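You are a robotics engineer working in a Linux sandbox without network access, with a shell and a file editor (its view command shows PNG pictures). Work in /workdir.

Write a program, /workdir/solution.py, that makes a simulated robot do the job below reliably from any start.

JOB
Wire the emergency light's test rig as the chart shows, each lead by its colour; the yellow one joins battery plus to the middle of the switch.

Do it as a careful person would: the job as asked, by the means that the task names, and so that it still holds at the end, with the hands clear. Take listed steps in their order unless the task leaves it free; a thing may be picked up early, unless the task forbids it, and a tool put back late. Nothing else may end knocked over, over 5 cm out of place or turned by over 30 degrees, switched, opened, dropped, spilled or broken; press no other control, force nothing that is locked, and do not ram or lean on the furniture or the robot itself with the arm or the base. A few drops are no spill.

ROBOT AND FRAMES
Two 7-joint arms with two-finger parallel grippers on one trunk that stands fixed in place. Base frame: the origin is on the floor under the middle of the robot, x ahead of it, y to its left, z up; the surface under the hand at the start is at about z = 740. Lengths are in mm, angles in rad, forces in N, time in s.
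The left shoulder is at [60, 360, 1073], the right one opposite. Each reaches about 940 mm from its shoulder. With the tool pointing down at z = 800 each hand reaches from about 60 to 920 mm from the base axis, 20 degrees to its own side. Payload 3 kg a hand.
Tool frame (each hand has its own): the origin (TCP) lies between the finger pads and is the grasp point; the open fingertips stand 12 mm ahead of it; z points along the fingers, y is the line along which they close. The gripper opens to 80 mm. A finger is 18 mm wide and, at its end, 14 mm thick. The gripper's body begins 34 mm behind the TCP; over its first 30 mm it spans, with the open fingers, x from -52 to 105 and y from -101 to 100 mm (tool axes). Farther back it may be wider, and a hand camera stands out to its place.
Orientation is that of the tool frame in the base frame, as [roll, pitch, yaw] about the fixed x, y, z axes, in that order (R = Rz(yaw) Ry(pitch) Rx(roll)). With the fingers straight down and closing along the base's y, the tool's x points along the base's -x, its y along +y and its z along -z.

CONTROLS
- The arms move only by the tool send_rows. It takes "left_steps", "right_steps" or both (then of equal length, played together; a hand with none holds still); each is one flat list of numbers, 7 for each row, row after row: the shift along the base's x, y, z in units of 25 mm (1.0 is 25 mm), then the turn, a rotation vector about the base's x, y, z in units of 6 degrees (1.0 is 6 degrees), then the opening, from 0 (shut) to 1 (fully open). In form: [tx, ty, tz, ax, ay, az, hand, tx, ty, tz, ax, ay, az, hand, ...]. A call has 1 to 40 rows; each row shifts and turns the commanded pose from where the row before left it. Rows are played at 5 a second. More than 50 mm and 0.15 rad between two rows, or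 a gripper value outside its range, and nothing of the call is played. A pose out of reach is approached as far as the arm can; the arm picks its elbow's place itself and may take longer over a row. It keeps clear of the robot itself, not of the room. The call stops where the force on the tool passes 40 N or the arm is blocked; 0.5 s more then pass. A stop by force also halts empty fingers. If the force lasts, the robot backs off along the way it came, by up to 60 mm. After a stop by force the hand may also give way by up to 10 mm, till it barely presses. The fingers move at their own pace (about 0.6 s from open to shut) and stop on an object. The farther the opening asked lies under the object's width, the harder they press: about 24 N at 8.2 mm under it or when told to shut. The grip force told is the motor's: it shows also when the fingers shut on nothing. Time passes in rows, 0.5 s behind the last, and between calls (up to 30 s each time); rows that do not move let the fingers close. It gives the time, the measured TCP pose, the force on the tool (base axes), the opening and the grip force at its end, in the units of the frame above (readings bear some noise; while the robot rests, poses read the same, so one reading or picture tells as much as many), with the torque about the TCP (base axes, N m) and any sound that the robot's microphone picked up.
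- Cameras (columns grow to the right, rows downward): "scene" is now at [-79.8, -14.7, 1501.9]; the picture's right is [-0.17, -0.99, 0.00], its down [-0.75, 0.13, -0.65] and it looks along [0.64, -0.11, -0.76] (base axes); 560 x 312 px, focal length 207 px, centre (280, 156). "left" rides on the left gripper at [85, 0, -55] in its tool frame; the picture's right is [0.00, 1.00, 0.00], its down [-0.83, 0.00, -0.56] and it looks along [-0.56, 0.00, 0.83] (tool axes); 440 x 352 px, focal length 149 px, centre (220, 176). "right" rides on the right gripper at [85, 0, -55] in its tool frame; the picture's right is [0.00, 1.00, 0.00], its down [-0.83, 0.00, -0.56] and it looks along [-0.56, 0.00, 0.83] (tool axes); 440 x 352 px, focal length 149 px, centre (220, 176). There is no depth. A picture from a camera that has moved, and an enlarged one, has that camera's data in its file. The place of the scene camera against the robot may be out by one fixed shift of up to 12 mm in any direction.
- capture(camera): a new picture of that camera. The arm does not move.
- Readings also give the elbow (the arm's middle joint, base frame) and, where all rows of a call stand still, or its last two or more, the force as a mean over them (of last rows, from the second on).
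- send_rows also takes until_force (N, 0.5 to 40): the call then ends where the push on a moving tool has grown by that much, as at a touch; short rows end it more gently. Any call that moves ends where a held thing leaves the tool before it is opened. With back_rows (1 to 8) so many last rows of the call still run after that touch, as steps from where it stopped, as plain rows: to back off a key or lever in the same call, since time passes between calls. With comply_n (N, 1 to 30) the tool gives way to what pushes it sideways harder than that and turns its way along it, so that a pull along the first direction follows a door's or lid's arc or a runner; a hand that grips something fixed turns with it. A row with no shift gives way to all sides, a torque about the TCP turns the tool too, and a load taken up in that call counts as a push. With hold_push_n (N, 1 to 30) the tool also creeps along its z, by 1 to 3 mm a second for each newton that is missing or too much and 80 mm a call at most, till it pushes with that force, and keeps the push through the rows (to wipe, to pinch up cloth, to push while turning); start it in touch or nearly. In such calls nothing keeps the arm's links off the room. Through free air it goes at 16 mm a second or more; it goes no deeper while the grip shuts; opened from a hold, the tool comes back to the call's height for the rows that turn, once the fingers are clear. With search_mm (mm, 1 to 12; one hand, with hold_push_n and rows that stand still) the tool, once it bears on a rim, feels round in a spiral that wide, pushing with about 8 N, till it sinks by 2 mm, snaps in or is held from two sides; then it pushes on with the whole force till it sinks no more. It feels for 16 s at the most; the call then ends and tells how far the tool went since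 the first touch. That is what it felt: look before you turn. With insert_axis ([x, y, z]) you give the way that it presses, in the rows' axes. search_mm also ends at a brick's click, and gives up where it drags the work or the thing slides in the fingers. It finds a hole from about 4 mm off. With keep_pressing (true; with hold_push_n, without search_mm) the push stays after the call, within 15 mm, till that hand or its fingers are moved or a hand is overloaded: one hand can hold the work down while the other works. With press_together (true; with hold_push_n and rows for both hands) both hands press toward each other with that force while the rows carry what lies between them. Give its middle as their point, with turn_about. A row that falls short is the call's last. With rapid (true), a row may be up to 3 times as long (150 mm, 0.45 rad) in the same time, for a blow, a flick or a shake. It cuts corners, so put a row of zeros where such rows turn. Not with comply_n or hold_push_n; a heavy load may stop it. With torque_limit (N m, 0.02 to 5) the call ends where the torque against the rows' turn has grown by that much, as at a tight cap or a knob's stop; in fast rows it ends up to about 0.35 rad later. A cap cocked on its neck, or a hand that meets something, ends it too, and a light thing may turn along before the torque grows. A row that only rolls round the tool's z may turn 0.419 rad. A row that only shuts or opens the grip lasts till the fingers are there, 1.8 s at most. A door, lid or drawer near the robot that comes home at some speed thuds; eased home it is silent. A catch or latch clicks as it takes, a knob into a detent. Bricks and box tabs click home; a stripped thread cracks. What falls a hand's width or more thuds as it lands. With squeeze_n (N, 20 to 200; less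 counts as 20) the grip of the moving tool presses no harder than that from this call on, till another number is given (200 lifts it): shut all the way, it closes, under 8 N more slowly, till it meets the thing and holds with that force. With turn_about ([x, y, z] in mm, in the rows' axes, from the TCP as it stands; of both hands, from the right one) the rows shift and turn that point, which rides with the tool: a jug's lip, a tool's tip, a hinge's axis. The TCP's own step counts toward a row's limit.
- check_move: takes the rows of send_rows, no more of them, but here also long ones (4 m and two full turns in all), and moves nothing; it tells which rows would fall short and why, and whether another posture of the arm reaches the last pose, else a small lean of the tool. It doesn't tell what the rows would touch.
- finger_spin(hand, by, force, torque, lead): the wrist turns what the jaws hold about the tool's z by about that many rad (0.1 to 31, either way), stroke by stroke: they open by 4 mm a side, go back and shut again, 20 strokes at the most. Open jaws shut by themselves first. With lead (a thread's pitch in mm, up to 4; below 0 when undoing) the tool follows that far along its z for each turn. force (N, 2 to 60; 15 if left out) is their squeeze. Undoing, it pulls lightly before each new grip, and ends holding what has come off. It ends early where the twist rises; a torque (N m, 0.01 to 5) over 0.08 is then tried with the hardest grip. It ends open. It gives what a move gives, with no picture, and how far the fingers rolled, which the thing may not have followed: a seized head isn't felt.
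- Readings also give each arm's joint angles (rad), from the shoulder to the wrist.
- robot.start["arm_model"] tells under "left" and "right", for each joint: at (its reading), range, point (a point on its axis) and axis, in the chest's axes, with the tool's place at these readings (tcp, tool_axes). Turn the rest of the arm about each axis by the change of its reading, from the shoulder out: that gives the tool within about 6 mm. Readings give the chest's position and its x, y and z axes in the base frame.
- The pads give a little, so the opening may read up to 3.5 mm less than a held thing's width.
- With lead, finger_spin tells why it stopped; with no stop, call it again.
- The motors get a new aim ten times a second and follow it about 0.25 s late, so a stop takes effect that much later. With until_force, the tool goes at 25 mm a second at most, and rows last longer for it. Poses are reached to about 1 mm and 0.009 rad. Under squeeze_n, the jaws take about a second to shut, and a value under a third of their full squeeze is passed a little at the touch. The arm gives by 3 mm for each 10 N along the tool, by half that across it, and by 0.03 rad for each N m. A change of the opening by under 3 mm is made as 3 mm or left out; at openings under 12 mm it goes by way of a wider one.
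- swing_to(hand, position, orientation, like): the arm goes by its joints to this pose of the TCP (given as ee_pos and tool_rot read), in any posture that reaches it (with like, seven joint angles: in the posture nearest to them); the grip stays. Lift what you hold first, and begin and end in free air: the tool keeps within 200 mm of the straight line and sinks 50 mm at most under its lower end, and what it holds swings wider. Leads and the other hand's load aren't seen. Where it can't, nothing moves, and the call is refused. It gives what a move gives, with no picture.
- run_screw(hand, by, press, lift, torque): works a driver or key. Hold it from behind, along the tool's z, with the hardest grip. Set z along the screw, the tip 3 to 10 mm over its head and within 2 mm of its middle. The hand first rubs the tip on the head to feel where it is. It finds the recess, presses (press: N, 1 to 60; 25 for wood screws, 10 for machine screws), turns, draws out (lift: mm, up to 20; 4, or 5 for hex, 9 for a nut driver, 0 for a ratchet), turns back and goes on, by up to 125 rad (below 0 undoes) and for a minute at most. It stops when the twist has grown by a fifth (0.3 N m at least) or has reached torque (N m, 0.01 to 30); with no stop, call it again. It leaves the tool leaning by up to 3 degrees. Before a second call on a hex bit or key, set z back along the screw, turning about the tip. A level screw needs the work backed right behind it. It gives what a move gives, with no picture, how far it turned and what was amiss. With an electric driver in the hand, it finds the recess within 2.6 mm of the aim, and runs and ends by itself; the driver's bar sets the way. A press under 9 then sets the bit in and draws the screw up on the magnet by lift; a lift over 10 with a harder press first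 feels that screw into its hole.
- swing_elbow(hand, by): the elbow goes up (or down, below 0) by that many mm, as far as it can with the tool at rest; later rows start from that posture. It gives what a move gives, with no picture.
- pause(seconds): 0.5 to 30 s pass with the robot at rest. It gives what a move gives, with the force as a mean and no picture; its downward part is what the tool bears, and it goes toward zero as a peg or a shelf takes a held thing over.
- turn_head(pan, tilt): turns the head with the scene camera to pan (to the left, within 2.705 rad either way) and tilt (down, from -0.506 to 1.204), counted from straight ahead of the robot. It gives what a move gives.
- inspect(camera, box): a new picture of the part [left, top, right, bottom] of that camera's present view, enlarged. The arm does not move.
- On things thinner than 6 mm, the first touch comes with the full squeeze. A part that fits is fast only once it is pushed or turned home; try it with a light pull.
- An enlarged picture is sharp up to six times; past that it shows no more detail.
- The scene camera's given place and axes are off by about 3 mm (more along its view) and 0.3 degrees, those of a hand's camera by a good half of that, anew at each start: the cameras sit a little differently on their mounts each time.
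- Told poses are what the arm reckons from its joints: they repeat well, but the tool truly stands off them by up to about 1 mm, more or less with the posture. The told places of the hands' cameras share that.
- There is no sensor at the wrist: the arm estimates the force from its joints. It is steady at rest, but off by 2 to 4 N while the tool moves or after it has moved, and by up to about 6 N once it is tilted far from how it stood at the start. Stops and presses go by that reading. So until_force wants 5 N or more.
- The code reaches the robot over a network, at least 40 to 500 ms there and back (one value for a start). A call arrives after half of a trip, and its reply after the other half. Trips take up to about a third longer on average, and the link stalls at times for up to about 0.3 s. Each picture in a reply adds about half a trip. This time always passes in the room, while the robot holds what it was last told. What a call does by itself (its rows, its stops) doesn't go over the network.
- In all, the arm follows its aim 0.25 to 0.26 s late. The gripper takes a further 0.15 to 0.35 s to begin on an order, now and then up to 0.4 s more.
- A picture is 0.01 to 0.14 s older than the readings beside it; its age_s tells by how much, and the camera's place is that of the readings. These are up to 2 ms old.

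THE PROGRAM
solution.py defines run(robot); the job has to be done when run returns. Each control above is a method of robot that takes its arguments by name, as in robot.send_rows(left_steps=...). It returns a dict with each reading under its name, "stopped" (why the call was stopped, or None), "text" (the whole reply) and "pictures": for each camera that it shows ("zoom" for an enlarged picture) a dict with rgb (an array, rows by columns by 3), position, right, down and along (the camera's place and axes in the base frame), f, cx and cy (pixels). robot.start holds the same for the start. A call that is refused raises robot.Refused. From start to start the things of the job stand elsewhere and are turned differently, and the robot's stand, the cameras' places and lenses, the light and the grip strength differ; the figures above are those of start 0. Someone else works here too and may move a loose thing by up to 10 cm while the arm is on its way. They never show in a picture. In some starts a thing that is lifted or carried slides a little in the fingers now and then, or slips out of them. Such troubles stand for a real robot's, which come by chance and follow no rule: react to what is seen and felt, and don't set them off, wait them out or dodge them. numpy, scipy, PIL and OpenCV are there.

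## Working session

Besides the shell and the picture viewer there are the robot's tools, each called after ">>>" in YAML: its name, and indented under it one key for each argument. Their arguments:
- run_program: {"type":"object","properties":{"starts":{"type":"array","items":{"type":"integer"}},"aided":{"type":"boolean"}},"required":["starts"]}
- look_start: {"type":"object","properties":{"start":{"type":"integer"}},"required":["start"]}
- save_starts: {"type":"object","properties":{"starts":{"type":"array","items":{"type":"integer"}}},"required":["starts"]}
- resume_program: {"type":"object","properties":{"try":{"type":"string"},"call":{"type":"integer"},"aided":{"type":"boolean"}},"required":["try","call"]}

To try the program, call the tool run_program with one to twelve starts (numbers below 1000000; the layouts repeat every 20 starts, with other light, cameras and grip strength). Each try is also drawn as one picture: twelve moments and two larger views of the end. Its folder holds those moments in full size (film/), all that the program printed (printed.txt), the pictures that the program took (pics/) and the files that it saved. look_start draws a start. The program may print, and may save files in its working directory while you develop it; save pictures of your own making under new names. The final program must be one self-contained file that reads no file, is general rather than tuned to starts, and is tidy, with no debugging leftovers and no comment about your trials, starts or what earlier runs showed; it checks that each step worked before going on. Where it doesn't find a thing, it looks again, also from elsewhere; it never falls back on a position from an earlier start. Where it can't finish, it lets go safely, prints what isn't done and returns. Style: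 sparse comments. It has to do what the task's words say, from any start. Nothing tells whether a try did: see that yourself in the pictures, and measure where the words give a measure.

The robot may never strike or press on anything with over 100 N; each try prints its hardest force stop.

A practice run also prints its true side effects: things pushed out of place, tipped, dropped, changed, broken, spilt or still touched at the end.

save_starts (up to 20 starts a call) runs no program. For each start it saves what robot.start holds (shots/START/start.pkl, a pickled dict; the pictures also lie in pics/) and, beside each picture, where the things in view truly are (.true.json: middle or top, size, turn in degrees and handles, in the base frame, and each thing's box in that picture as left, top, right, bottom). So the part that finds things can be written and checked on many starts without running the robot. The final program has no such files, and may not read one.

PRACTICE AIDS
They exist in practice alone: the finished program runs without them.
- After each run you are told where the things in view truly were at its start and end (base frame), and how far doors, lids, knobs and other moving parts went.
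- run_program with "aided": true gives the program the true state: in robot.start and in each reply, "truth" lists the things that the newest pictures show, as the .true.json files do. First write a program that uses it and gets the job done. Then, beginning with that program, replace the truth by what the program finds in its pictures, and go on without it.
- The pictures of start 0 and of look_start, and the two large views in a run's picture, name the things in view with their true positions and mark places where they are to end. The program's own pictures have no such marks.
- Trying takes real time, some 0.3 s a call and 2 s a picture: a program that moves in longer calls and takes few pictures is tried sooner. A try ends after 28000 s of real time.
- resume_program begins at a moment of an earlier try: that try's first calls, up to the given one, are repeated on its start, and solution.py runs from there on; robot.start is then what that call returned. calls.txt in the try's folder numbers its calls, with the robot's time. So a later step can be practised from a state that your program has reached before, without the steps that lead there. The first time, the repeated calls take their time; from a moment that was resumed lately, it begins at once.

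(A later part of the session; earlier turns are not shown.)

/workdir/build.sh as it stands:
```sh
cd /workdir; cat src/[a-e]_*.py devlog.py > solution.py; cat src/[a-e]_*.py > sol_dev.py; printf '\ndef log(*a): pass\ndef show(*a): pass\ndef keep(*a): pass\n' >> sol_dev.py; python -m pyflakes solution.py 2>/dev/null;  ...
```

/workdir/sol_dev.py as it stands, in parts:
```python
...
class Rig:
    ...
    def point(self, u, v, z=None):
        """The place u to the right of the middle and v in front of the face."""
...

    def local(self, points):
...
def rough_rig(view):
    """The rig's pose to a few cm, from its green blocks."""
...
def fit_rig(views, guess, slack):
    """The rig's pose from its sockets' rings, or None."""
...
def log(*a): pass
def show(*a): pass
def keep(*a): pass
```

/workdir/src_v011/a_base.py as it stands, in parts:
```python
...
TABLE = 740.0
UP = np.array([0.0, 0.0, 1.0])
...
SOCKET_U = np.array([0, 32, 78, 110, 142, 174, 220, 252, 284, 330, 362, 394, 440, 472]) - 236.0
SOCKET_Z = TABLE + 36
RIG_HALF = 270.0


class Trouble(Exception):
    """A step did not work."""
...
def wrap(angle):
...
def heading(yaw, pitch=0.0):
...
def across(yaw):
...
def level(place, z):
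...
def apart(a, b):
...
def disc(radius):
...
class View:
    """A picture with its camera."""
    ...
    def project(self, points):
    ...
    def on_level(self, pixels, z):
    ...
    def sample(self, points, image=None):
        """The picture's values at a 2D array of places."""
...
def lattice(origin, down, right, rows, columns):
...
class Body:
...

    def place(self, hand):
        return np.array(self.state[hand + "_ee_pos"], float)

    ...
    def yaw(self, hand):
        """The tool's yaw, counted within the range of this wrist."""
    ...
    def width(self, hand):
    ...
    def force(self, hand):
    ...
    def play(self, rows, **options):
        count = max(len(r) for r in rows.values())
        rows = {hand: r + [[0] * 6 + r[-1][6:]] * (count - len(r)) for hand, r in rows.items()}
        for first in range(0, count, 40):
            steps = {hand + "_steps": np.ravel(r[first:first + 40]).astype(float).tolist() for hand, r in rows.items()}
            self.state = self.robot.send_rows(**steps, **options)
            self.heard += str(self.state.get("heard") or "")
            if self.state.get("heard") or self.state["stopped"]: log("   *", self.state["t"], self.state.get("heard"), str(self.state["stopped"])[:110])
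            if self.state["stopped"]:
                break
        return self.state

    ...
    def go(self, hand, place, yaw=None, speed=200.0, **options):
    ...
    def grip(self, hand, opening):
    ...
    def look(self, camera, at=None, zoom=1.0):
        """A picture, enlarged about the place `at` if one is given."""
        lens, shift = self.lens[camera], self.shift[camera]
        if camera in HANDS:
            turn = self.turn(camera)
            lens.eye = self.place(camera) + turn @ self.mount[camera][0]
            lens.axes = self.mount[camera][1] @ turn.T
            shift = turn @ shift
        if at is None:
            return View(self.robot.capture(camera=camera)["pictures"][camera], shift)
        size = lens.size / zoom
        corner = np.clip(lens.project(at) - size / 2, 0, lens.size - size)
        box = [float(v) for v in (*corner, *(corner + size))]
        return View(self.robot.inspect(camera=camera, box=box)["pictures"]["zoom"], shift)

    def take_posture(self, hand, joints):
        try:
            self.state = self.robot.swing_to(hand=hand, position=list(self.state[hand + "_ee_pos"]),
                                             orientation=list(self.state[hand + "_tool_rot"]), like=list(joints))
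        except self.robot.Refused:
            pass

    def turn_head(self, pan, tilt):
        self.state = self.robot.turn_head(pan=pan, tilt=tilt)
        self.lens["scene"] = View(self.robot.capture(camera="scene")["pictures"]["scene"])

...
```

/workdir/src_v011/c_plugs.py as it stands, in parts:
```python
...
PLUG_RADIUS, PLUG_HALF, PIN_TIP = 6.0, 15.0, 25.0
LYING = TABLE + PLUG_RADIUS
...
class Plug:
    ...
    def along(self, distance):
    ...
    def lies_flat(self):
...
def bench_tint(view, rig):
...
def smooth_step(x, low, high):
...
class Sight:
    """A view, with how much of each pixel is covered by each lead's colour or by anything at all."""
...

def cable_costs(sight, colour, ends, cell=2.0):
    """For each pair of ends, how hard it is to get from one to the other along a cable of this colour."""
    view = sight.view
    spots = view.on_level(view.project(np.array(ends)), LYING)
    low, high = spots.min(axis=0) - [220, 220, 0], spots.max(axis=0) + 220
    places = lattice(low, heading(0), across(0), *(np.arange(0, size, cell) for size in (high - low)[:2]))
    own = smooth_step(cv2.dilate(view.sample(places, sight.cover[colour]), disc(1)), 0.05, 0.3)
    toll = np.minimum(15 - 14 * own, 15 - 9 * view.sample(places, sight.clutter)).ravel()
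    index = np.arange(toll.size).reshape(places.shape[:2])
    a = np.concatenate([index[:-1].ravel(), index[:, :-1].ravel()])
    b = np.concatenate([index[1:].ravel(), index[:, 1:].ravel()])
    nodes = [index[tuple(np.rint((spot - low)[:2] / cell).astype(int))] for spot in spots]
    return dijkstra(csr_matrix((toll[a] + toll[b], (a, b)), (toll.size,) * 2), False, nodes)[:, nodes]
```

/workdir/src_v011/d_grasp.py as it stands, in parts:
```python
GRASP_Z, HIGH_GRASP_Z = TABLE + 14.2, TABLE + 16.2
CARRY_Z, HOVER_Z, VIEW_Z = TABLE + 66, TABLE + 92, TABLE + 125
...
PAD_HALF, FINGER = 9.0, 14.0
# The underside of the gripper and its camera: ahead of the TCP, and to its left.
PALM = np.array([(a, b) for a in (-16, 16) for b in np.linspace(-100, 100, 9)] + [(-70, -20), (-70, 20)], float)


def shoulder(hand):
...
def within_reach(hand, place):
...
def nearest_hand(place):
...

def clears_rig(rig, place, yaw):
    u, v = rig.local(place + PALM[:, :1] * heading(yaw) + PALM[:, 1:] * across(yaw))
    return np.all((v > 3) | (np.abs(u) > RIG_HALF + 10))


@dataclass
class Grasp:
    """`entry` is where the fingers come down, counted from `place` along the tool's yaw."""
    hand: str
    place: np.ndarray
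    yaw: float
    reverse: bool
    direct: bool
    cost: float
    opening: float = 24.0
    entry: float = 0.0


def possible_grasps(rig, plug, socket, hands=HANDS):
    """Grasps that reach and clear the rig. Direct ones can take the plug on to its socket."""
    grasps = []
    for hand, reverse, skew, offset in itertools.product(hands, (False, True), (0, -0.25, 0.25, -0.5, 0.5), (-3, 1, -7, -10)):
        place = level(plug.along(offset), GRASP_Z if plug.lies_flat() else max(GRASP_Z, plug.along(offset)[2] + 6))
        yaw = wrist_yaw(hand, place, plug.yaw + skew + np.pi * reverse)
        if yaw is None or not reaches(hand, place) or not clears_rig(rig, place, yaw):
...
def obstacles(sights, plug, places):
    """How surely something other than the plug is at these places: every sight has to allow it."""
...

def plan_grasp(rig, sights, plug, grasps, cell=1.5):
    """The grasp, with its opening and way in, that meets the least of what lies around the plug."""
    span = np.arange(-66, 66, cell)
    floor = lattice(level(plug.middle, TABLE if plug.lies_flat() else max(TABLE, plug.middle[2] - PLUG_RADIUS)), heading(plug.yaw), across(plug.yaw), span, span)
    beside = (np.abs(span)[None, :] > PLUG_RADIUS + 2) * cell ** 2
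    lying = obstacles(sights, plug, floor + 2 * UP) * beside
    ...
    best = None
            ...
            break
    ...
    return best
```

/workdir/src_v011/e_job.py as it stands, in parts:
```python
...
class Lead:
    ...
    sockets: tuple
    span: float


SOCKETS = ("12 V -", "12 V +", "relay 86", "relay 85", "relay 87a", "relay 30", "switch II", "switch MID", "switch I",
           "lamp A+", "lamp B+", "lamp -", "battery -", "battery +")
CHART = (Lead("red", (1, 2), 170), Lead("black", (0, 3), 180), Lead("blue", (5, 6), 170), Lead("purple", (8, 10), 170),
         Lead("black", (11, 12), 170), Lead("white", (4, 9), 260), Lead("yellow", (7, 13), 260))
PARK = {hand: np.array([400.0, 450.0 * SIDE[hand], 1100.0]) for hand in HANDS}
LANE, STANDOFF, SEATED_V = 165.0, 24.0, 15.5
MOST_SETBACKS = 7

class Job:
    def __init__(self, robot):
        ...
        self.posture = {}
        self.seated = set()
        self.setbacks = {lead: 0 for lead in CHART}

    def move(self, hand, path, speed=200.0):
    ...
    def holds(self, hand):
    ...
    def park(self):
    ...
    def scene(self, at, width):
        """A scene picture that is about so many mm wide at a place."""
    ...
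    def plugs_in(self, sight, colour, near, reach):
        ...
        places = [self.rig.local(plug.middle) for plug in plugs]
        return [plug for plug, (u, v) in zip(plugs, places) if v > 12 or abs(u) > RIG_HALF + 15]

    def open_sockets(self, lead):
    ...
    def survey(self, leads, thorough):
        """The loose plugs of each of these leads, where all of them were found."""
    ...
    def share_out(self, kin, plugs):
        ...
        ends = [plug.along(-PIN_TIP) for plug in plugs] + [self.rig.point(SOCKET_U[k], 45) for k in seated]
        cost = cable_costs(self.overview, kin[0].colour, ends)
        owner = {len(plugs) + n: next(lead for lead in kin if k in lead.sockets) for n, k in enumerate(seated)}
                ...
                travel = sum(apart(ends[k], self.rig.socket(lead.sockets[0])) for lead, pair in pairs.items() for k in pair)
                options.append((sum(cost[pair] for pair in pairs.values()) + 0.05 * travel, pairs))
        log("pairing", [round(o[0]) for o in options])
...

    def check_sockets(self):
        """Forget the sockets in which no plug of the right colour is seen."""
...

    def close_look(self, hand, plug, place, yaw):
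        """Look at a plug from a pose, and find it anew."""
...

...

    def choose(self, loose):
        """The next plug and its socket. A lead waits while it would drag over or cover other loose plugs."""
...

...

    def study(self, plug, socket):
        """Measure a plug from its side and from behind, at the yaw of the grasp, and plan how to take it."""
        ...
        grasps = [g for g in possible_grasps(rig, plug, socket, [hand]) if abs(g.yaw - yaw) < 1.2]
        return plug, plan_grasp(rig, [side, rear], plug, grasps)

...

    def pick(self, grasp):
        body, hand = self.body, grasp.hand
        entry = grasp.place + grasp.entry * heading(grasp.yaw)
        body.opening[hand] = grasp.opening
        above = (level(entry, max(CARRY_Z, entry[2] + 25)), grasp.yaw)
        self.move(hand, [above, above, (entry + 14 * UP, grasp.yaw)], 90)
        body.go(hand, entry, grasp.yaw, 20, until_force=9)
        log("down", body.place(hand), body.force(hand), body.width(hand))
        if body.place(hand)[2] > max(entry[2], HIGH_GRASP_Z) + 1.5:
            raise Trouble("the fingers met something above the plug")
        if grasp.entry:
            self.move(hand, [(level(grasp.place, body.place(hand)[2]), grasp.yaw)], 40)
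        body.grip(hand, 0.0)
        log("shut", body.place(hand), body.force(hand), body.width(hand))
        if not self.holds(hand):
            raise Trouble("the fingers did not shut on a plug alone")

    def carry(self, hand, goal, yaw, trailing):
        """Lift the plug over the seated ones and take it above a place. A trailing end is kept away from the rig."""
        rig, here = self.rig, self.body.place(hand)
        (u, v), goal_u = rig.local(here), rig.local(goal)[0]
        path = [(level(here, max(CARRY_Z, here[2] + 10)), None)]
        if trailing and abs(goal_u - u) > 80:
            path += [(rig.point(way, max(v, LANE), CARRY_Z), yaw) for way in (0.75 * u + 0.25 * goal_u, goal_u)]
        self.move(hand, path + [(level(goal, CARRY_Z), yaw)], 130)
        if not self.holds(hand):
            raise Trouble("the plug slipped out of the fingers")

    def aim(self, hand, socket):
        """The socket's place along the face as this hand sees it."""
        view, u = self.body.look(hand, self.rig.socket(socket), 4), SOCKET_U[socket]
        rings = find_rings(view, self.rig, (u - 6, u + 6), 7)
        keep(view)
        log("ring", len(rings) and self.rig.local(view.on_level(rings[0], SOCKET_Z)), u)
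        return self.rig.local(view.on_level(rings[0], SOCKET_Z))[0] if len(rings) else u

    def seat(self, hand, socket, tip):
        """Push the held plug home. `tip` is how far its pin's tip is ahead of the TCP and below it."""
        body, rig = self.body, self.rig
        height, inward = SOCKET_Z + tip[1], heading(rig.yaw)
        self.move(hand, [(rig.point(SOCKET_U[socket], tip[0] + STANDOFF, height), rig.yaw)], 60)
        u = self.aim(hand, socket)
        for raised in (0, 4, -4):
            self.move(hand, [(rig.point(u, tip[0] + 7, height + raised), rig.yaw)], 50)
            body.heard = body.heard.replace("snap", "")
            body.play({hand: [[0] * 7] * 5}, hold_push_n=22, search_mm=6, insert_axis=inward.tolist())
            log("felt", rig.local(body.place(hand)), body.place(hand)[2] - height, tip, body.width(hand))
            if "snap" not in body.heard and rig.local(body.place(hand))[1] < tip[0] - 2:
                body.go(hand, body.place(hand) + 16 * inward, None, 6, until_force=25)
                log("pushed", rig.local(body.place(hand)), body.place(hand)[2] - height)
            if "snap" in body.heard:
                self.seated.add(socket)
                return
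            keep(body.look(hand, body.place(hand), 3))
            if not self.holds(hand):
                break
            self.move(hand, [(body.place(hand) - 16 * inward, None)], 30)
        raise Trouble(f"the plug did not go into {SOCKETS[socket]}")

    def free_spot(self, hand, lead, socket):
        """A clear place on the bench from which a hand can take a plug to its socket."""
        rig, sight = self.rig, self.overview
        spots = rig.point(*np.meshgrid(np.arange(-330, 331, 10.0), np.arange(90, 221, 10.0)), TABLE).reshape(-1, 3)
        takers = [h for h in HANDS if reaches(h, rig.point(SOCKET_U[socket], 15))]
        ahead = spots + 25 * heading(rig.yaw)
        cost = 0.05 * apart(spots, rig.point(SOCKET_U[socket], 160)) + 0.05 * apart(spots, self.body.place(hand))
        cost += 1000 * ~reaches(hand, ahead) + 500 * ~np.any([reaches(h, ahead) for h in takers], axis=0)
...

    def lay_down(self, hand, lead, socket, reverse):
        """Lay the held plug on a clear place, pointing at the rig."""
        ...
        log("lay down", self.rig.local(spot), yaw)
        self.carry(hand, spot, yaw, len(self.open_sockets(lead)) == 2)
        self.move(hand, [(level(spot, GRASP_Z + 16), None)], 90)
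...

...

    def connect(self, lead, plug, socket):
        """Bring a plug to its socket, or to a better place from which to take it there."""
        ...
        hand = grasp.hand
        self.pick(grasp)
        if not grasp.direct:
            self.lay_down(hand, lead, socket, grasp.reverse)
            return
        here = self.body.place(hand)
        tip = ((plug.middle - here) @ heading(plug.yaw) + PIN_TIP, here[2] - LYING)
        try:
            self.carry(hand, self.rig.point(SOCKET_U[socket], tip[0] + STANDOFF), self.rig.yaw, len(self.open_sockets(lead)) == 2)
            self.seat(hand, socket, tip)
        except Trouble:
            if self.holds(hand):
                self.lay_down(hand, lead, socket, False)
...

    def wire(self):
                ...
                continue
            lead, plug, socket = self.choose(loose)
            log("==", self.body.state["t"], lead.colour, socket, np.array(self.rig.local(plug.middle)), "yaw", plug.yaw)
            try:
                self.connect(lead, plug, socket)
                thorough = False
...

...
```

View /workdir/pics/m.png

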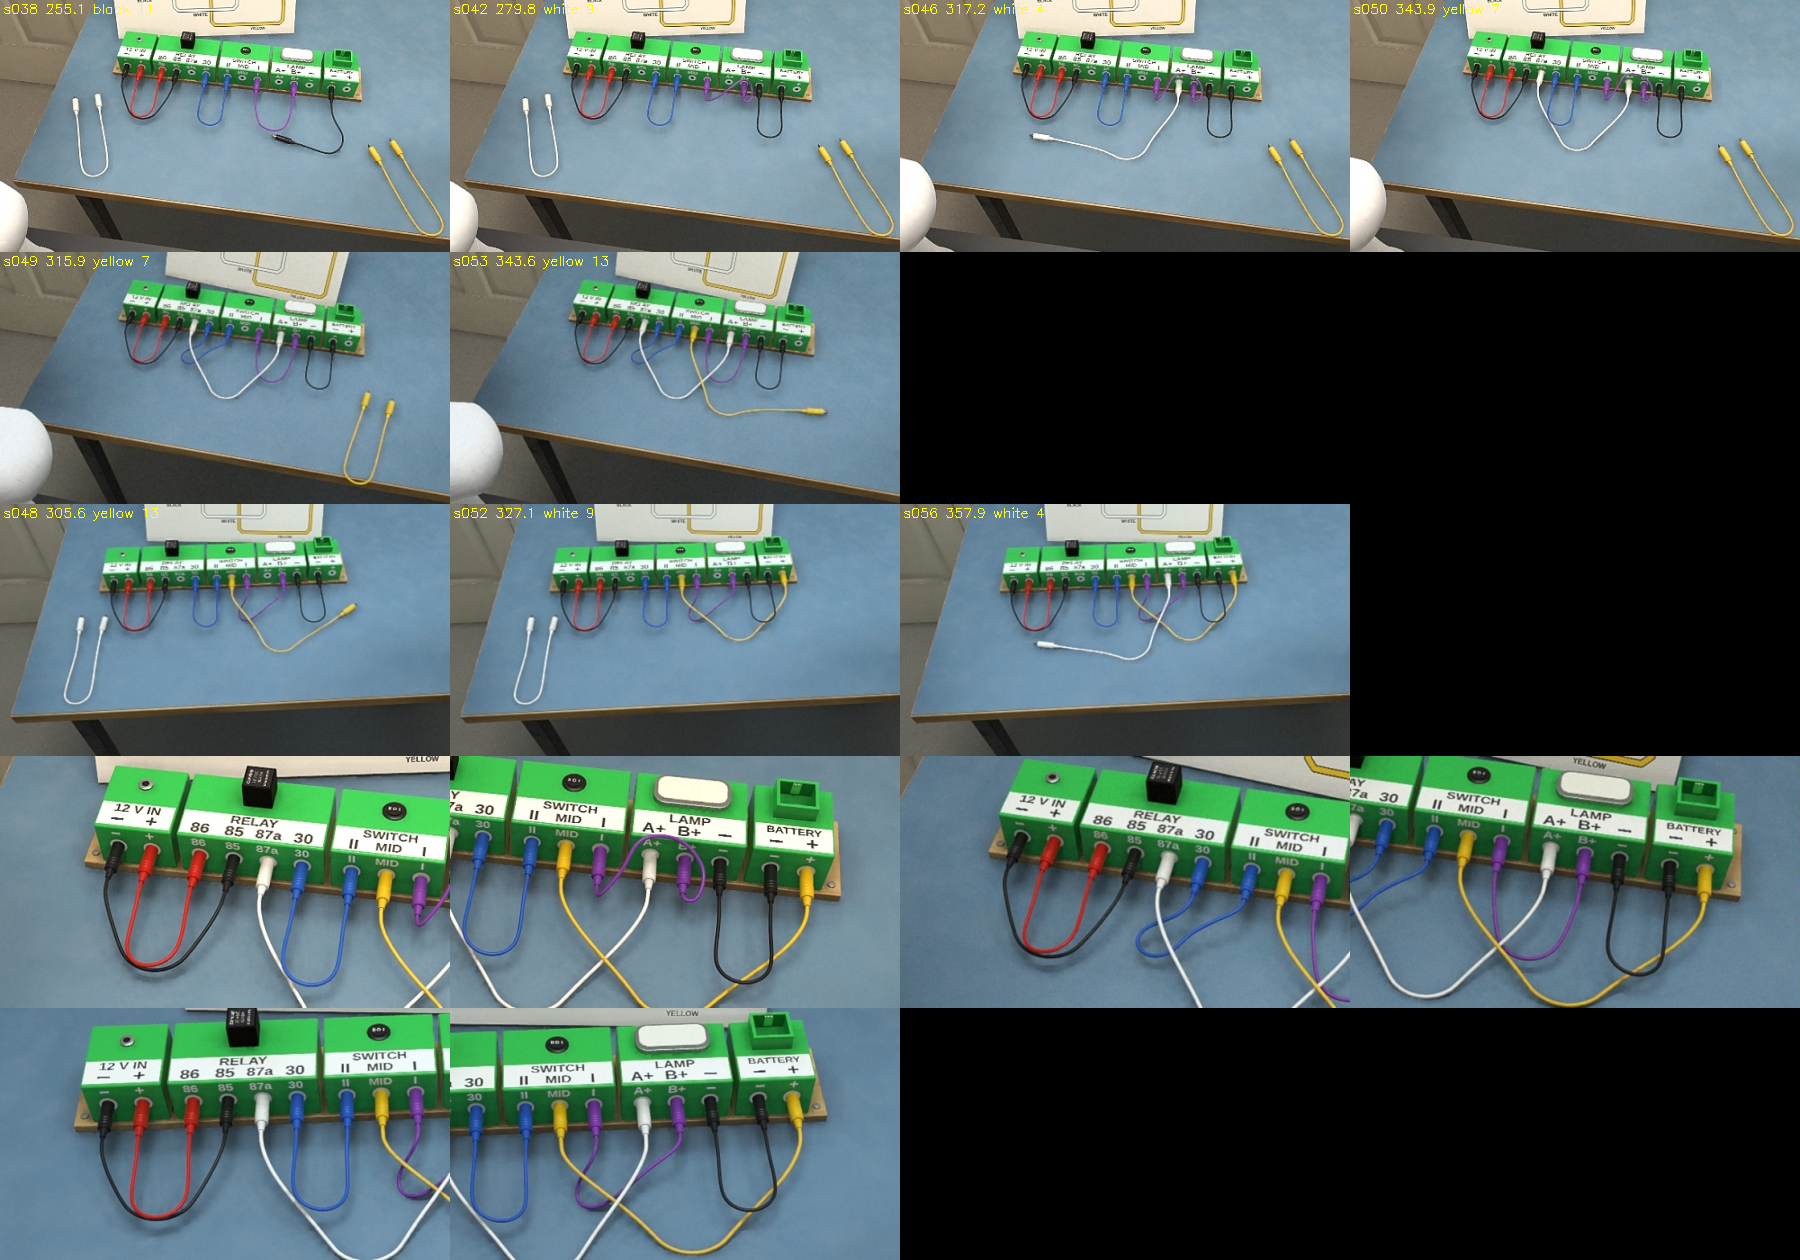

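```bash
cd /workdir && python - <<'EOF'
import re
def sub(path, old, new, count=1):
    s=open(path).read()
    assert s.count(old)>=1, (path, old)
    open(path,'w').write(s.replace(old,new) if count==0 else s.replace(old,new,count))

# ---- base
sub('src/a_base.py','RIG_HALF = 270.0\n','BLOCKS_HALF, BOARD_RIM = 258.0, 12.0\n')
sub('src/a_base.py','''    def place(self, hand):
''','''    def ask(self, control, **arguments):
        reply = getattr(self.robot, control)(**arguments)
        self.heard += str(reply.get("heard") or "")
        log_reply(control, reply)
        return reply

    def place(self, hand):
''')
sub('src/a_base.py','''            self.state = self.robot.send_rows(**steps, **options)
            self.heard += str(self.state.get("heard") or "")
            if self.state.get("heard") or self.state["stopped"]: log("   *", self.state["t"], self.state.get("heard"), str(self.state["stopped"])[:110])
''','''            self.state = self.ask("send_rows", **steps, **options)
''')
sub('src/a_base.py','self.robot.capture(camera=camera)','self.ask("capture", camera=camera)')
sub('src/a_base.py','self.robot.inspect(camera=camera, box=box)','self.ask("inspect", camera=camera, box=box)')
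sub('src/a_base.py','''self.robot.swing_to(hand=hand, position=list(self.state[hand + "_ee_pos"]),
                                             orientation=''','''self.ask("swing_to", hand=hand, position=list(self.state[hand + "_ee_pos"]),
                                  orientation=''')
sub('src/a_base.py','self.robot.turn_head(pan=pan, tilt=tilt)','self.ask("turn_head", pan=pan, tilt=tilt)')
sub('src/a_base.py','self.robot.capture(camera="scene")','self.ask("capture", camera="scene")')

# ---- cables
s=open('src/c_plugs.py').read()
i=s.index('def cable_costs')
s=s[:i]+'''def trace_cables(sight, colour, ends, cell=2.0):
    """For each pair of ends, the likeliest course of a cable of this colour between them, with its toll."""
    view = sight.view
    spots = view.on_level(view.project(np.array(ends)), LYING)
    low, high = spots.min(axis=0) - [220, 220, 0], spots.max(axis=0) + 220
    places = lattice(low, heading(0), across(0), *(np.arange(0, size, cell) for size in (high - low)[:2]))
    cover = view.sample(places, sight.cover[colour])
    own = smooth_step(cv2.dilate(cover, disc(1)), 0.05, 0.3)
    toll = (np.minimum(15.5 - 14 * own, 15.5 - 9 * view.sample(places, sight.clutter)) - cover).ravel()
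    index = np.arange(toll.size).reshape(places.shape[:2])
    a = np.concatenate([index[:-1].ravel(), index[:, :-1].ravel()])
    b = np.concatenate([index[1:].ravel(), index[:, 1:].ravel()])
    nodes = [index[tuple(np.rint((spot - low)[:2] / cell).astype(int))] for spot in spots]
    total, before = dijkstra(csr_matrix((toll[a] + toll[b], (a, b)), (toll.size,) * 2), False, nodes, True)
    courses = {}
    for first, last in itertools.combinations(range(len(ends)), 2):
        way = [nodes[last]]
        while way[-1] != nodes[first]:
            way.append(before[first, way[-1]])
        courses[first, last] = (total[first, nodes[last]], places.reshape(-1, 3)[way])
    return courses


def cable_between(sight, plugs):
    return trace_cables(sight, plugs[0].colour, [plug.along(-PIN_TIP) for plug in plugs])[0, 1][1]


def crowding(sight, plug):
    """The area beside a plug, in square mm, that other leads take up."""
    places = lattice(plug.middle, heading(plug.yaw), across(plug.yaw), np.arange(-18, 13), np.arange(-26, 27))
    return sum(sight.view.sample(places, cover).sum() for colour, cover in sight.cover.items() if colour != plug.colour)


'''
open('src/c_plugs.py','w').write(s)

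# ---- grasp
sub('src/d_grasp.py','''def clears_rig(rig, place, yaw):
    u, v = rig.local(place + PALM[:, :1] * heading(yaw) + PALM[:, 1:] * across(yaw))
    return np.all((v > 3) | (np.abs(u) > RIG_HALF + 10))
''','''def clears_rig(rig, place, yaw):
    for outline, rim in ((PALM, 3), (FINGERTIPS, BOARD_RIM)):
        u, v = rig.local(place + outline[:, :1] * heading(yaw) + outline[:, 1:] * across(yaw))
        if np.any((v < rim) & (np.abs(u) < BLOCKS_HALF + rim + 4)):
            return False
    return True
''')
sub('src/d_grasp.py','''+ [(-70, -20), (-70, 20)], float)
''','''+ [(-70, -20), (-70, 20)], float)
FINGERTIPS = np.array([(a, b) for a in (-PAD_HALF, PAD_HALF) for b in (-26, 26)])
''')
sub('src/d_grasp.py','''    entry: float = 0.0

''','''    entry: float = 0.0

    def landing(self):
        return self.place + self.entry * heading(self.yaw)

    def resembles(self, other):
        return apart(self.landing(), other.landing()) < 9 and abs(wrap(self.yaw - other.yaw)) < 0.35

''')
s=open('src/d_grasp.py').read()
i=s.index('def plan_grasp')
s=s[:i]+'''def plan_grasp(rig, sights, plug, grasps, failed, cell=1.5):
    """The grasp, with its opening and way in, that meets the least of what lies around the plug."""
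    span = np.arange(-66, 66, cell)
    bottom = TABLE if plug.lies_flat() else max(TABLE, plug.middle[2] - PLUG_RADIUS)
    floor = lattice(level(plug.middle, bottom), heading(plug.yaw), across(plug.yaw), span, span)
    beside = (np.abs(span)[None, :] > PLUG_RADIUS + 2) * cell ** 2
    lying = obstacles(sights, plug, floor + 2 * UP) * beside
    raised = obstacles(sights, plug, floor + 9 * UP) * beside
    tall = np.max([raised] + [obstacles(sights, plug, floor + z * UP) * cell ** 2 for z in (15, 21, 27, 33, 39)], axis=0)
    best = None
    for grasp, narrower, entry in itertools.product(grasps, (0, 5), (0, -12, 12, -24, 24, -36, 36)):
        if best is not None and grasp.cost > best.cost:
            break
        x, y = (floor - grasp.place) @ heading(grasp.yaw), np.abs((floor - grasp.place) @ across(grasp.yaw))
        half = (grasp.opening - narrower) / 2
        fingers = (y > half - 1) & (y < half + FINGER + 1)
        landing = fingers & (np.abs(x - entry) < PAD_HALF + 1.5)
        swept = fingers & (x > min(entry, 0) - PAD_HALF) & (x < max(entry, 0) + PAD_HALF)
        pinched = (y < half) & (np.abs(x) < PAD_HALF + 1)
        cables = lying[pinched | swept].sum()
        option = replace(grasp, place=level(grasp.place, max(grasp.place[2], HIGH_GRASP_Z if cables > 12 else GRASP_Z)),
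                         opening=2 * half, entry=entry)
        option.cost += (narrower + 0.15 * abs(entry) + 3 * (entry != 0) + 0.5 * tall[landing].sum() + 0.15 * raised[swept].sum()
                        + 0.6 * raised[pinched].sum() + 0.1 * cables + 80 * sum(option.resembles(old) for old in failed))
        if (best is None or option.cost < best.cost) and clears_rig(rig, option.landing(), option.yaw):
            best = option
    return best


'''
open('src/d_grasp.py','w').write(s)

# ---- job
J='src/e_job.py'
sub(J,'''    span: float

''','''    span: float

    def is_long(self):
        return self.span > 200

    def outward(self, socket):
        """The way along the face from the lead's other socket to this one."""
        return 1 if socket == max(self.sockets) else -1

''')
sub(J,'LANE, STANDOFF, SEATED_V = 165.0, 24.0, 15.5','LOOPS, LANE, FAR_LANE, STANDOFF = 130.0, 165.0, 230.0, 24.0')
sub(J,'''        self.seated = set()
''','''        self.seated = set()
        self.failed = []
''')
sub(J,'if v > 12 or abs(u) > RIG_HALF + 15]','if v > BOARD_RIM or abs(u) > BLOCKS_HALF + BOARD_RIM + 10]')
sub(J,'cost = cable_costs(self.overview, kin[0].colour, ends)','courses = trace_cables(self.overview, kin[0].colour, ends)')
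sub(J,'sum(cost[pair] for pair','sum(courses[pair][0] for pair')
s=open(J).read()
def swap(s,a,b,new):
    i=s.index(a); j=s.index(b,i); return s[:i]+new+s[j:]
s=swap(s,'    def check_sockets','    def close_look','''    def shows_plug(self, sight, lead, socket):
        barrel = self.rig.point(*np.meshgrid(SOCKET_U[socket] + np.arange(-3, 4.0), np.arange(13, 27.0)))
        log("socket", socket, float(sight.view.sample(barrel, sight.cover[lead.colour]).mean()))
        return sight.view.sample(barrel, sight.cover[lead.colour]).mean() > 0.3

    def check_sockets(self):
        """Forget the sockets in which no plug of the right colour is seen, neither from afar nor from above."""
        self.park()
        halves = [Sight(self.scene(self.rig.point(u, 30), 420), self.bench["scene"]) for u in (-125, 125)]
        for sight in halves: show(sight, [])
        for lead in CHART:
            for socket in self.seated & set(lead.sockets):
                if not self.shows_plug(halves[int(SOCKET_U[socket] > 0)], lead, socket):
                    place = self.rig.point(SOCKET_U[socket], 20)
                    hand = nearest_hand(place)
                    self.move(hand, [(level(place, VIEW_Z + 20), self.rig.yaw)], 240)
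                    sight = Sight(self.body.look(hand, place, 2.4), self.bench[hand])
                    show(sight, [])
                    if not self.shows_plug(sight, lead, socket):
                        self.seated.remove(socket)
                    self.park()

''')
s=swap(s,'    def choose','    def study','''    def next_lead(self, loose):
        """A lead waits while it would drag over or cover other loose plugs."""
        def cost(lead):
            if len(loose[lead]) == 1:
                return 3 * self.setbacks[lead] - 4
            corners = [self.rig.local(plug.middle) for plug in loose[lead]]
            corners += [(SOCKET_U[k], v) for k in lead.sockets for v in (0, 115)]
            zone = cv2.convexHull(np.array(corners, np.float32))
            others = [plug for other in loose if other != lead for plug in loose[other]]
            gaps = [-cv2.pointPolygonTest(zone, tuple(map(float, self.rig.local(plug.middle))), True) for plug in others]
            return smooth_step(np.array(gaps), 35, 5).sum() + 3 * self.setbacks[lead] + lead.span / 30 - 5 + corners[0][1] / 200

        return min(loose, key=cost)

    def is_crossed(self, lead, loose):
        """Whether a short lead that lies loose crosses another."""
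        if lead.is_long() or len(loose[lead]) < 2:
            return False
        own = cable_between(self.overview, loose[lead])
        others = [cable_between(self.overview, plugs) for other, plugs in loose.items() if other != lead and len(plugs) == 2]
        log("gaps", np.array([apart(own[:, None], cable).min() for cable in others]))
        return any(apart(own[:, None], cable).min() < 2.5 for cable in others)

    def near_loop(self, lead, plug):
        u, v = self.rig.local(plug.along(PIN_TIP))
        return v < LOOPS + 25 and any(abs(u - SOCKET_U[k]) < 45 for k in self.seated - set(lead.sockets))

    def next_plug(self, lead, plugs, crossed):
        """The plug to take first and its socket: the one that leads the way, unless it is hard to get at."""
        sockets = self.open_sockets(lead)
        plugs = sorted(plugs, key=lambda plug: self.rig.local(plug.along(-PIN_TIP))[0])
        travel = sum(SOCKET_U[k] - self.rig.local(plug.middle)[0] for k, plug in zip(sockets, plugs))
        leading = len(plugs) - 1 if travel > 0 else 0
        options = []
        for k, plug in enumerate(plugs):
            socket = sockets[leading if lead.is_long() else k]
            cost = min([grasp.cost for grasp in possible_grasps(self.rig, plug, socket)], default=1500)
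            cost += 0.3 * crowding(self.overview, plug) + 50 * self.near_loop(lead, plug)
            cost += 45 * (k != leading and not crossed) + 100 * sum(apart(old.place, plug.middle) < 20 for old in self.failed)
            options.append((cost, plug, socket))
        log("options", np.array([o[0] for o in options]), "leading", leading, "crossed", crossed)
        return min(options, key=lambda option: option[0])[1:]

''')
s=s.replace('plan_grasp(rig, [side, rear], plug, grasps)','plan_grasp(rig, [side, rear], plug, grasps, self.failed)')
s=swap(s,'    def pick','    def aim','''    def pick(self, grasp):
        body, hand, landing = self.body, grasp.hand, grasp.landing()
        body.opening[hand] = grasp.opening
        above = (level(landing, max(CARRY_Z, landing[2] + 25)), grasp.yaw)
        self.move(hand, [above, above, (landing + 14 * UP, grasp.yaw)], 90)
        body.go(hand, landing, grasp.yaw, 20, until_force=9)
        log("down", body.place(hand), body.force(hand), body.width(hand))
        highest = max(landing[2], HIGH_GRASP_Z) + 1.5
        if grasp.entry and body.place(hand)[2] < highest + 5:
            self.move(hand, [(level(grasp.place, body.place(hand)[2]), grasp.yaw)], 40)
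            if body.place(hand)[2] > landing[2] + 1:
                body.go(hand, grasp.place, grasp.yaw, 20, until_force=9)
        if body.place(hand)[2] < highest:
            body.grip(hand, 0.0)
            log("shut", body.place(hand), body.force(hand), body.width(hand))
        if not self.holds(hand):
            self.failed.append(grasp)
            raise Trouble("the fingers did not get hold of a plug alone")

    def draw_back(self, hand, plug):
        """Draw the held plug backwards, so that its pin does not lift a seated lead's loop."""
        body, rig = self.body, self.rig
        goal = body.place(hand) - 45 * heading(plug.yaw) - 12 * heading(rig.yaw) + 5 * UP
        if abs(wrap(plug.yaw - rig.yaw)) < 2 and clears_rig(rig, goal, body.yaw(hand)):
            log("draw back")
            self.move(hand, [(goal, None)], 60)

    def route(self, hand, lead, socket, goal, crossed):
        """Places to pass on the way to a goal, so that the lead's trailing end comes to lie clear of the rig."""
        rig, here = self.rig, self.body.place(hand)
        (u, v), goal_u, way = rig.local(here), rig.local(goal)[0], lead.outward(socket)
        if len(self.open_sockets(lead)) < 2:
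            return []
        if crossed:
            # Lifted until it hangs, it comes free of the other lead.
            return [rig.point(u, v + 30, TABLE + 340)] + [rig.point(goal_u + way * step, 185, TABLE + z)
                                                          for step, z in ((-90, 340), (-90, 270), (-20, 170), (30, 66))]
        if lead.is_long():
            far = goal_u + 100 * way
            return [rig.point(0.75 * u + 0.25 * far, FAR_LANE, CARRY_Z), rig.point(far, FAR_LANE, CARRY_Z), rig.point(goal_u, LANE, CARRY_Z)]
        if abs(goal_u - u) > 80:
            return [rig.point(step, max(v, LANE), CARRY_Z) for step in (0.75 * u + 0.25 * goal_u, goal_u)]
        return []

    def carry(self, hand, lead, socket, goal, yaw, crossed=False):
        """Lift the held plug over the seated ones and take it above a place."""
        here = self.body.place(hand)
        places = [within_reach(hand, place) for place in self.route(hand, lead, socket, goal, crossed)] + [level(goal, CARRY_Z)]
        self.move(hand, [(level(here, max(CARRY_Z, here[2] + 10)), None)] + [(place, yaw) for place in places], 130)
        if not self.holds(hand):
            raise Trouble("the plug slipped out of the fingers")

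''')
s=swap(s,'    def seat','    def free_spot','''    def seat(self, hand, socket, tip):
        """Push the held plug home. `tip` is how far its pin's tip is ahead of the TCP and below it."""
        body, rig = self.body, self.rig
        height, inward = SOCKET_Z + tip[1], heading(rig.yaw)
        self.move(hand, [(rig.point(SOCKET_U[socket], tip[0] + STANDOFF, height), rig.yaw)], 60)
        u = self.aim(hand, socket)
        for feel, raised in ((False, 0), (True, 0), (True, 4), (True, -4)):
            self.move(hand, [(rig.point(u, tip[0] + 6, height + raised), rig.yaw)], 50)
            body.heard = body.heard.replace("snap", "")
            if feel:
                body.play({hand: [[0] * 7] * 5}, hold_push_n=22, search_mm=6, insert_axis=inward.tolist())
            else:
                body.go(hand, rig.point(u, tip[0] - 14.5, height), rig.yaw, 9, until_force=26)
            log("felt", feel, rig.local(body.place(hand)), body.place(hand)[2] - height, tip, body.width(hand), body.force(hand))
            if "snap" not in body.heard and rig.local(body.place(hand))[1] < tip[0] - 2:
                body.go(hand, body.place(hand) + 14 * inward, None, 6, until_force=25)
                log("pushed", rig.local(body.place(hand)), body.place(hand)[2] - height, body.force(hand))
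            if "snap" in body.heard:
                self.seated.add(socket)
                return
            keep(body.look(hand, body.place(hand), 3))
            if not self.holds(hand):
                break
            self.move(hand, [(body.place(hand) - 16 * inward, None)], 30)
        raise Trouble(f"the plug did not go into {SOCKETS[socket]}")

''')
s=s.replace('''apart(spots, rig.point(SOCKET_U[socket], 160))''','''apart(spots, rig.point(SOCKET_U[socket], 200 if lead.is_long() else LANE))''')
s=s.replace('''self.carry(hand, spot, yaw, len(self.open_sockets(lead)) == 2)''','''self.carry(hand, lead, socket, spot, yaw)''')
s=s.replace('def connect(self, lead, plug, socket):','def connect(self, lead, plug, socket, crossed):')
s=swap(s,'        self.pick(grasp)\n','            self.seat(hand','''        self.pick(grasp)
        here = self.body.place(hand)
        tip = ((plug.middle - here) @ heading(plug.yaw) + PIN_TIP, here[2] - LYING)
        if self.near_loop(lead, plug):
            self.draw_back(hand, plug)
        if not grasp.direct:
            self.lay_down(hand, lead, socket, grasp.reverse)
            return
        try:
            self.carry(hand, lead, socket, self.rig.point(SOCKET_U[socket], tip[0] + STANDOFF), self.rig.yaw, crossed)
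''')
s=s.replace('''            lead, plug, socket = self.choose(loose)
''','''            lead = self.next_lead(loose)
            crossed = self.is_crossed(lead, loose)
            plug, socket = self.next_plug(lead, loose[lead], crossed)
''')
s=s.replace('self.connect(lead, plug, socket)','self.connect(lead, plug, socket, crossed)')
open(J,'w').write(s)

open('devlog.py','a').write('''

def log_reply(control, reply):
    if reply.get("heard") or reply.get("stopped"):
        log("   *", reply.get("t"), reply.get("heard"), str(reply.get("stopped"))[:110], "" if control == "send_rows" else control)
''')
s=open('build.sh').read().replace("def keep(*a): pass\\n","def keep(*a): pass\\ndef log_reply(*a): pass\\n"); open('build.sh','w').write(s)
EOF
sh build.sh; grep -n RIG_HALF solution.py
cat > t14.py <<'EOF'
import glob,json,cv2,numpy as np,sys,time
import sol_dev
from sol_dev import *
def load(p):
    j=json.load(open(p[:-4]+'.json')); j['rgb']=cv2.imread(p)[...,::-1]; return j
for s in range(1,21):
    d=glob.glob(f'runs/00[78]_start{s}')[0]
    whole=View(load(sorted(glob.glob(d+'/pics/*_scene.png'))[1]))
    zs=[View(load(p)) for p in sorted(glob.glob(d+'/pics/*_zoom.png'))]
    zs=[z for z in zs if z.eye[2]>1400]
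    g=rough_rig(whole); rig=fit_rig(zs,g,45) or g
    job=Job.__new__(Job); job.rig=rig; job.seated=set(); job.failed=[]; job.setbacks={l:0 for l in CHART}
    job.bench={'scene':bench_tint(whole,rig)}; job.park=lambda:None
    z=min(zs,key=lambda z:z.f); job.scene=lambda *a:z
    loose=job.survey(list(CHART),False)
    out=[]
    t=time.time()
    for lead in loose:
        c=job.is_crossed(lead,loose); p,k=job.next_plug(lead,loose[lead],c)
        us=sorted(rig.local(q.middle)[0] for q in loose[lead])
        out.append(f"{lead.colour[:3]}{'X' if c else ''}:{k}{'LR'[int(rig.local(p.middle)[0]>us[0]+.1)]}")
    print(s,round(z.f/whole.f,1),len(loose),job.next_lead(loose).colour,' '.join(out),round(time.time()-t,1))
EOF
python t14.py
```

```text
1 2.2 7 red red:2R bla:0L blu:5L pur:8L bla:11L whi:9R yel:7L 1.2
2 2.6 7 blue red:2R bla:0L blu:6R pur:8L bla:11L whi:9R yel:7L 1.3
3 2.7 7 purple red:2R bla:0L blu:5L pur:10R bla:11L whi:9R yel:7L 1.1
4 2.5 7 blue red:2R bla:0L blu:5L pur:8L bla:11L whi:9R yel:7L 0.9
5 2.8 7 purple red:2R bla:0L blu:5L pur:8L bla:11L whi:9R yel:7L 1.4
6 2.5 7 purple red:2R bla:0L blu:5L pur:10R bla:11L whi:9R yel:7L 1.3
7 3.0 7 blue red:2R bla:0L bluX:5L purX:8L bla:12R whi:9R yel:7L 1.2
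8 2.3 7 purple red:2R bla:0L blu:5L pur:10R bla:11L whi:9L yel:7L 1.1
9 2.3 7 red redX:2R bla:0L blu:5L pur:8L bla:12R whi:9R yel:7L 1.3
10 2.5 7 black red:2R bla:0L blu:5L pur:8L bla:11L whi:9R yel:7L 1.1
11 2.9 7 red red:2R bla:0L blu:5L pur:8L bla:12R whi:9R yel:7L 1.4
12 2.3 7 black red:1L blaX:3R bluX:5L pur:10R bla:12R whi:9R yel:7L 1.2
13 2.3 7 black red:2R bla:0L blu:5L pur:10R bla:11L whi:9R yel:7L 1.4
14 2.6 7 purple red:2R bla:0L blu:5L pur:10R bla:11L whi:9R yel:7L 1.3
15 2.1 7 black red:1L blaX:0L bluX:6R pur:10R bla:12R whi:9R yel:7L 1.3
16 3.0 7 blue red:2R bla:3R blu:5L pur:10R bla:11L whi:9R yel:7L 1.3
17 2.5 7 purple red:2R bla:0L blu:5L pur:8L bla:11L whi:9R yel:7L 2.1
18 2.8 7 black redX:1L bla:0L blu:5L pur:8L bla:11L whi:9R yel:7L 1.4
19 2.9 7 black red:1L bla:0L blu:5L pur:8L bla:11L whi:9R yel:7R 1.3
20 2.6 7 purple red:2R bla:0L blu:5L pur:8L bla:11L whi:9R yel:7L 1.3
```

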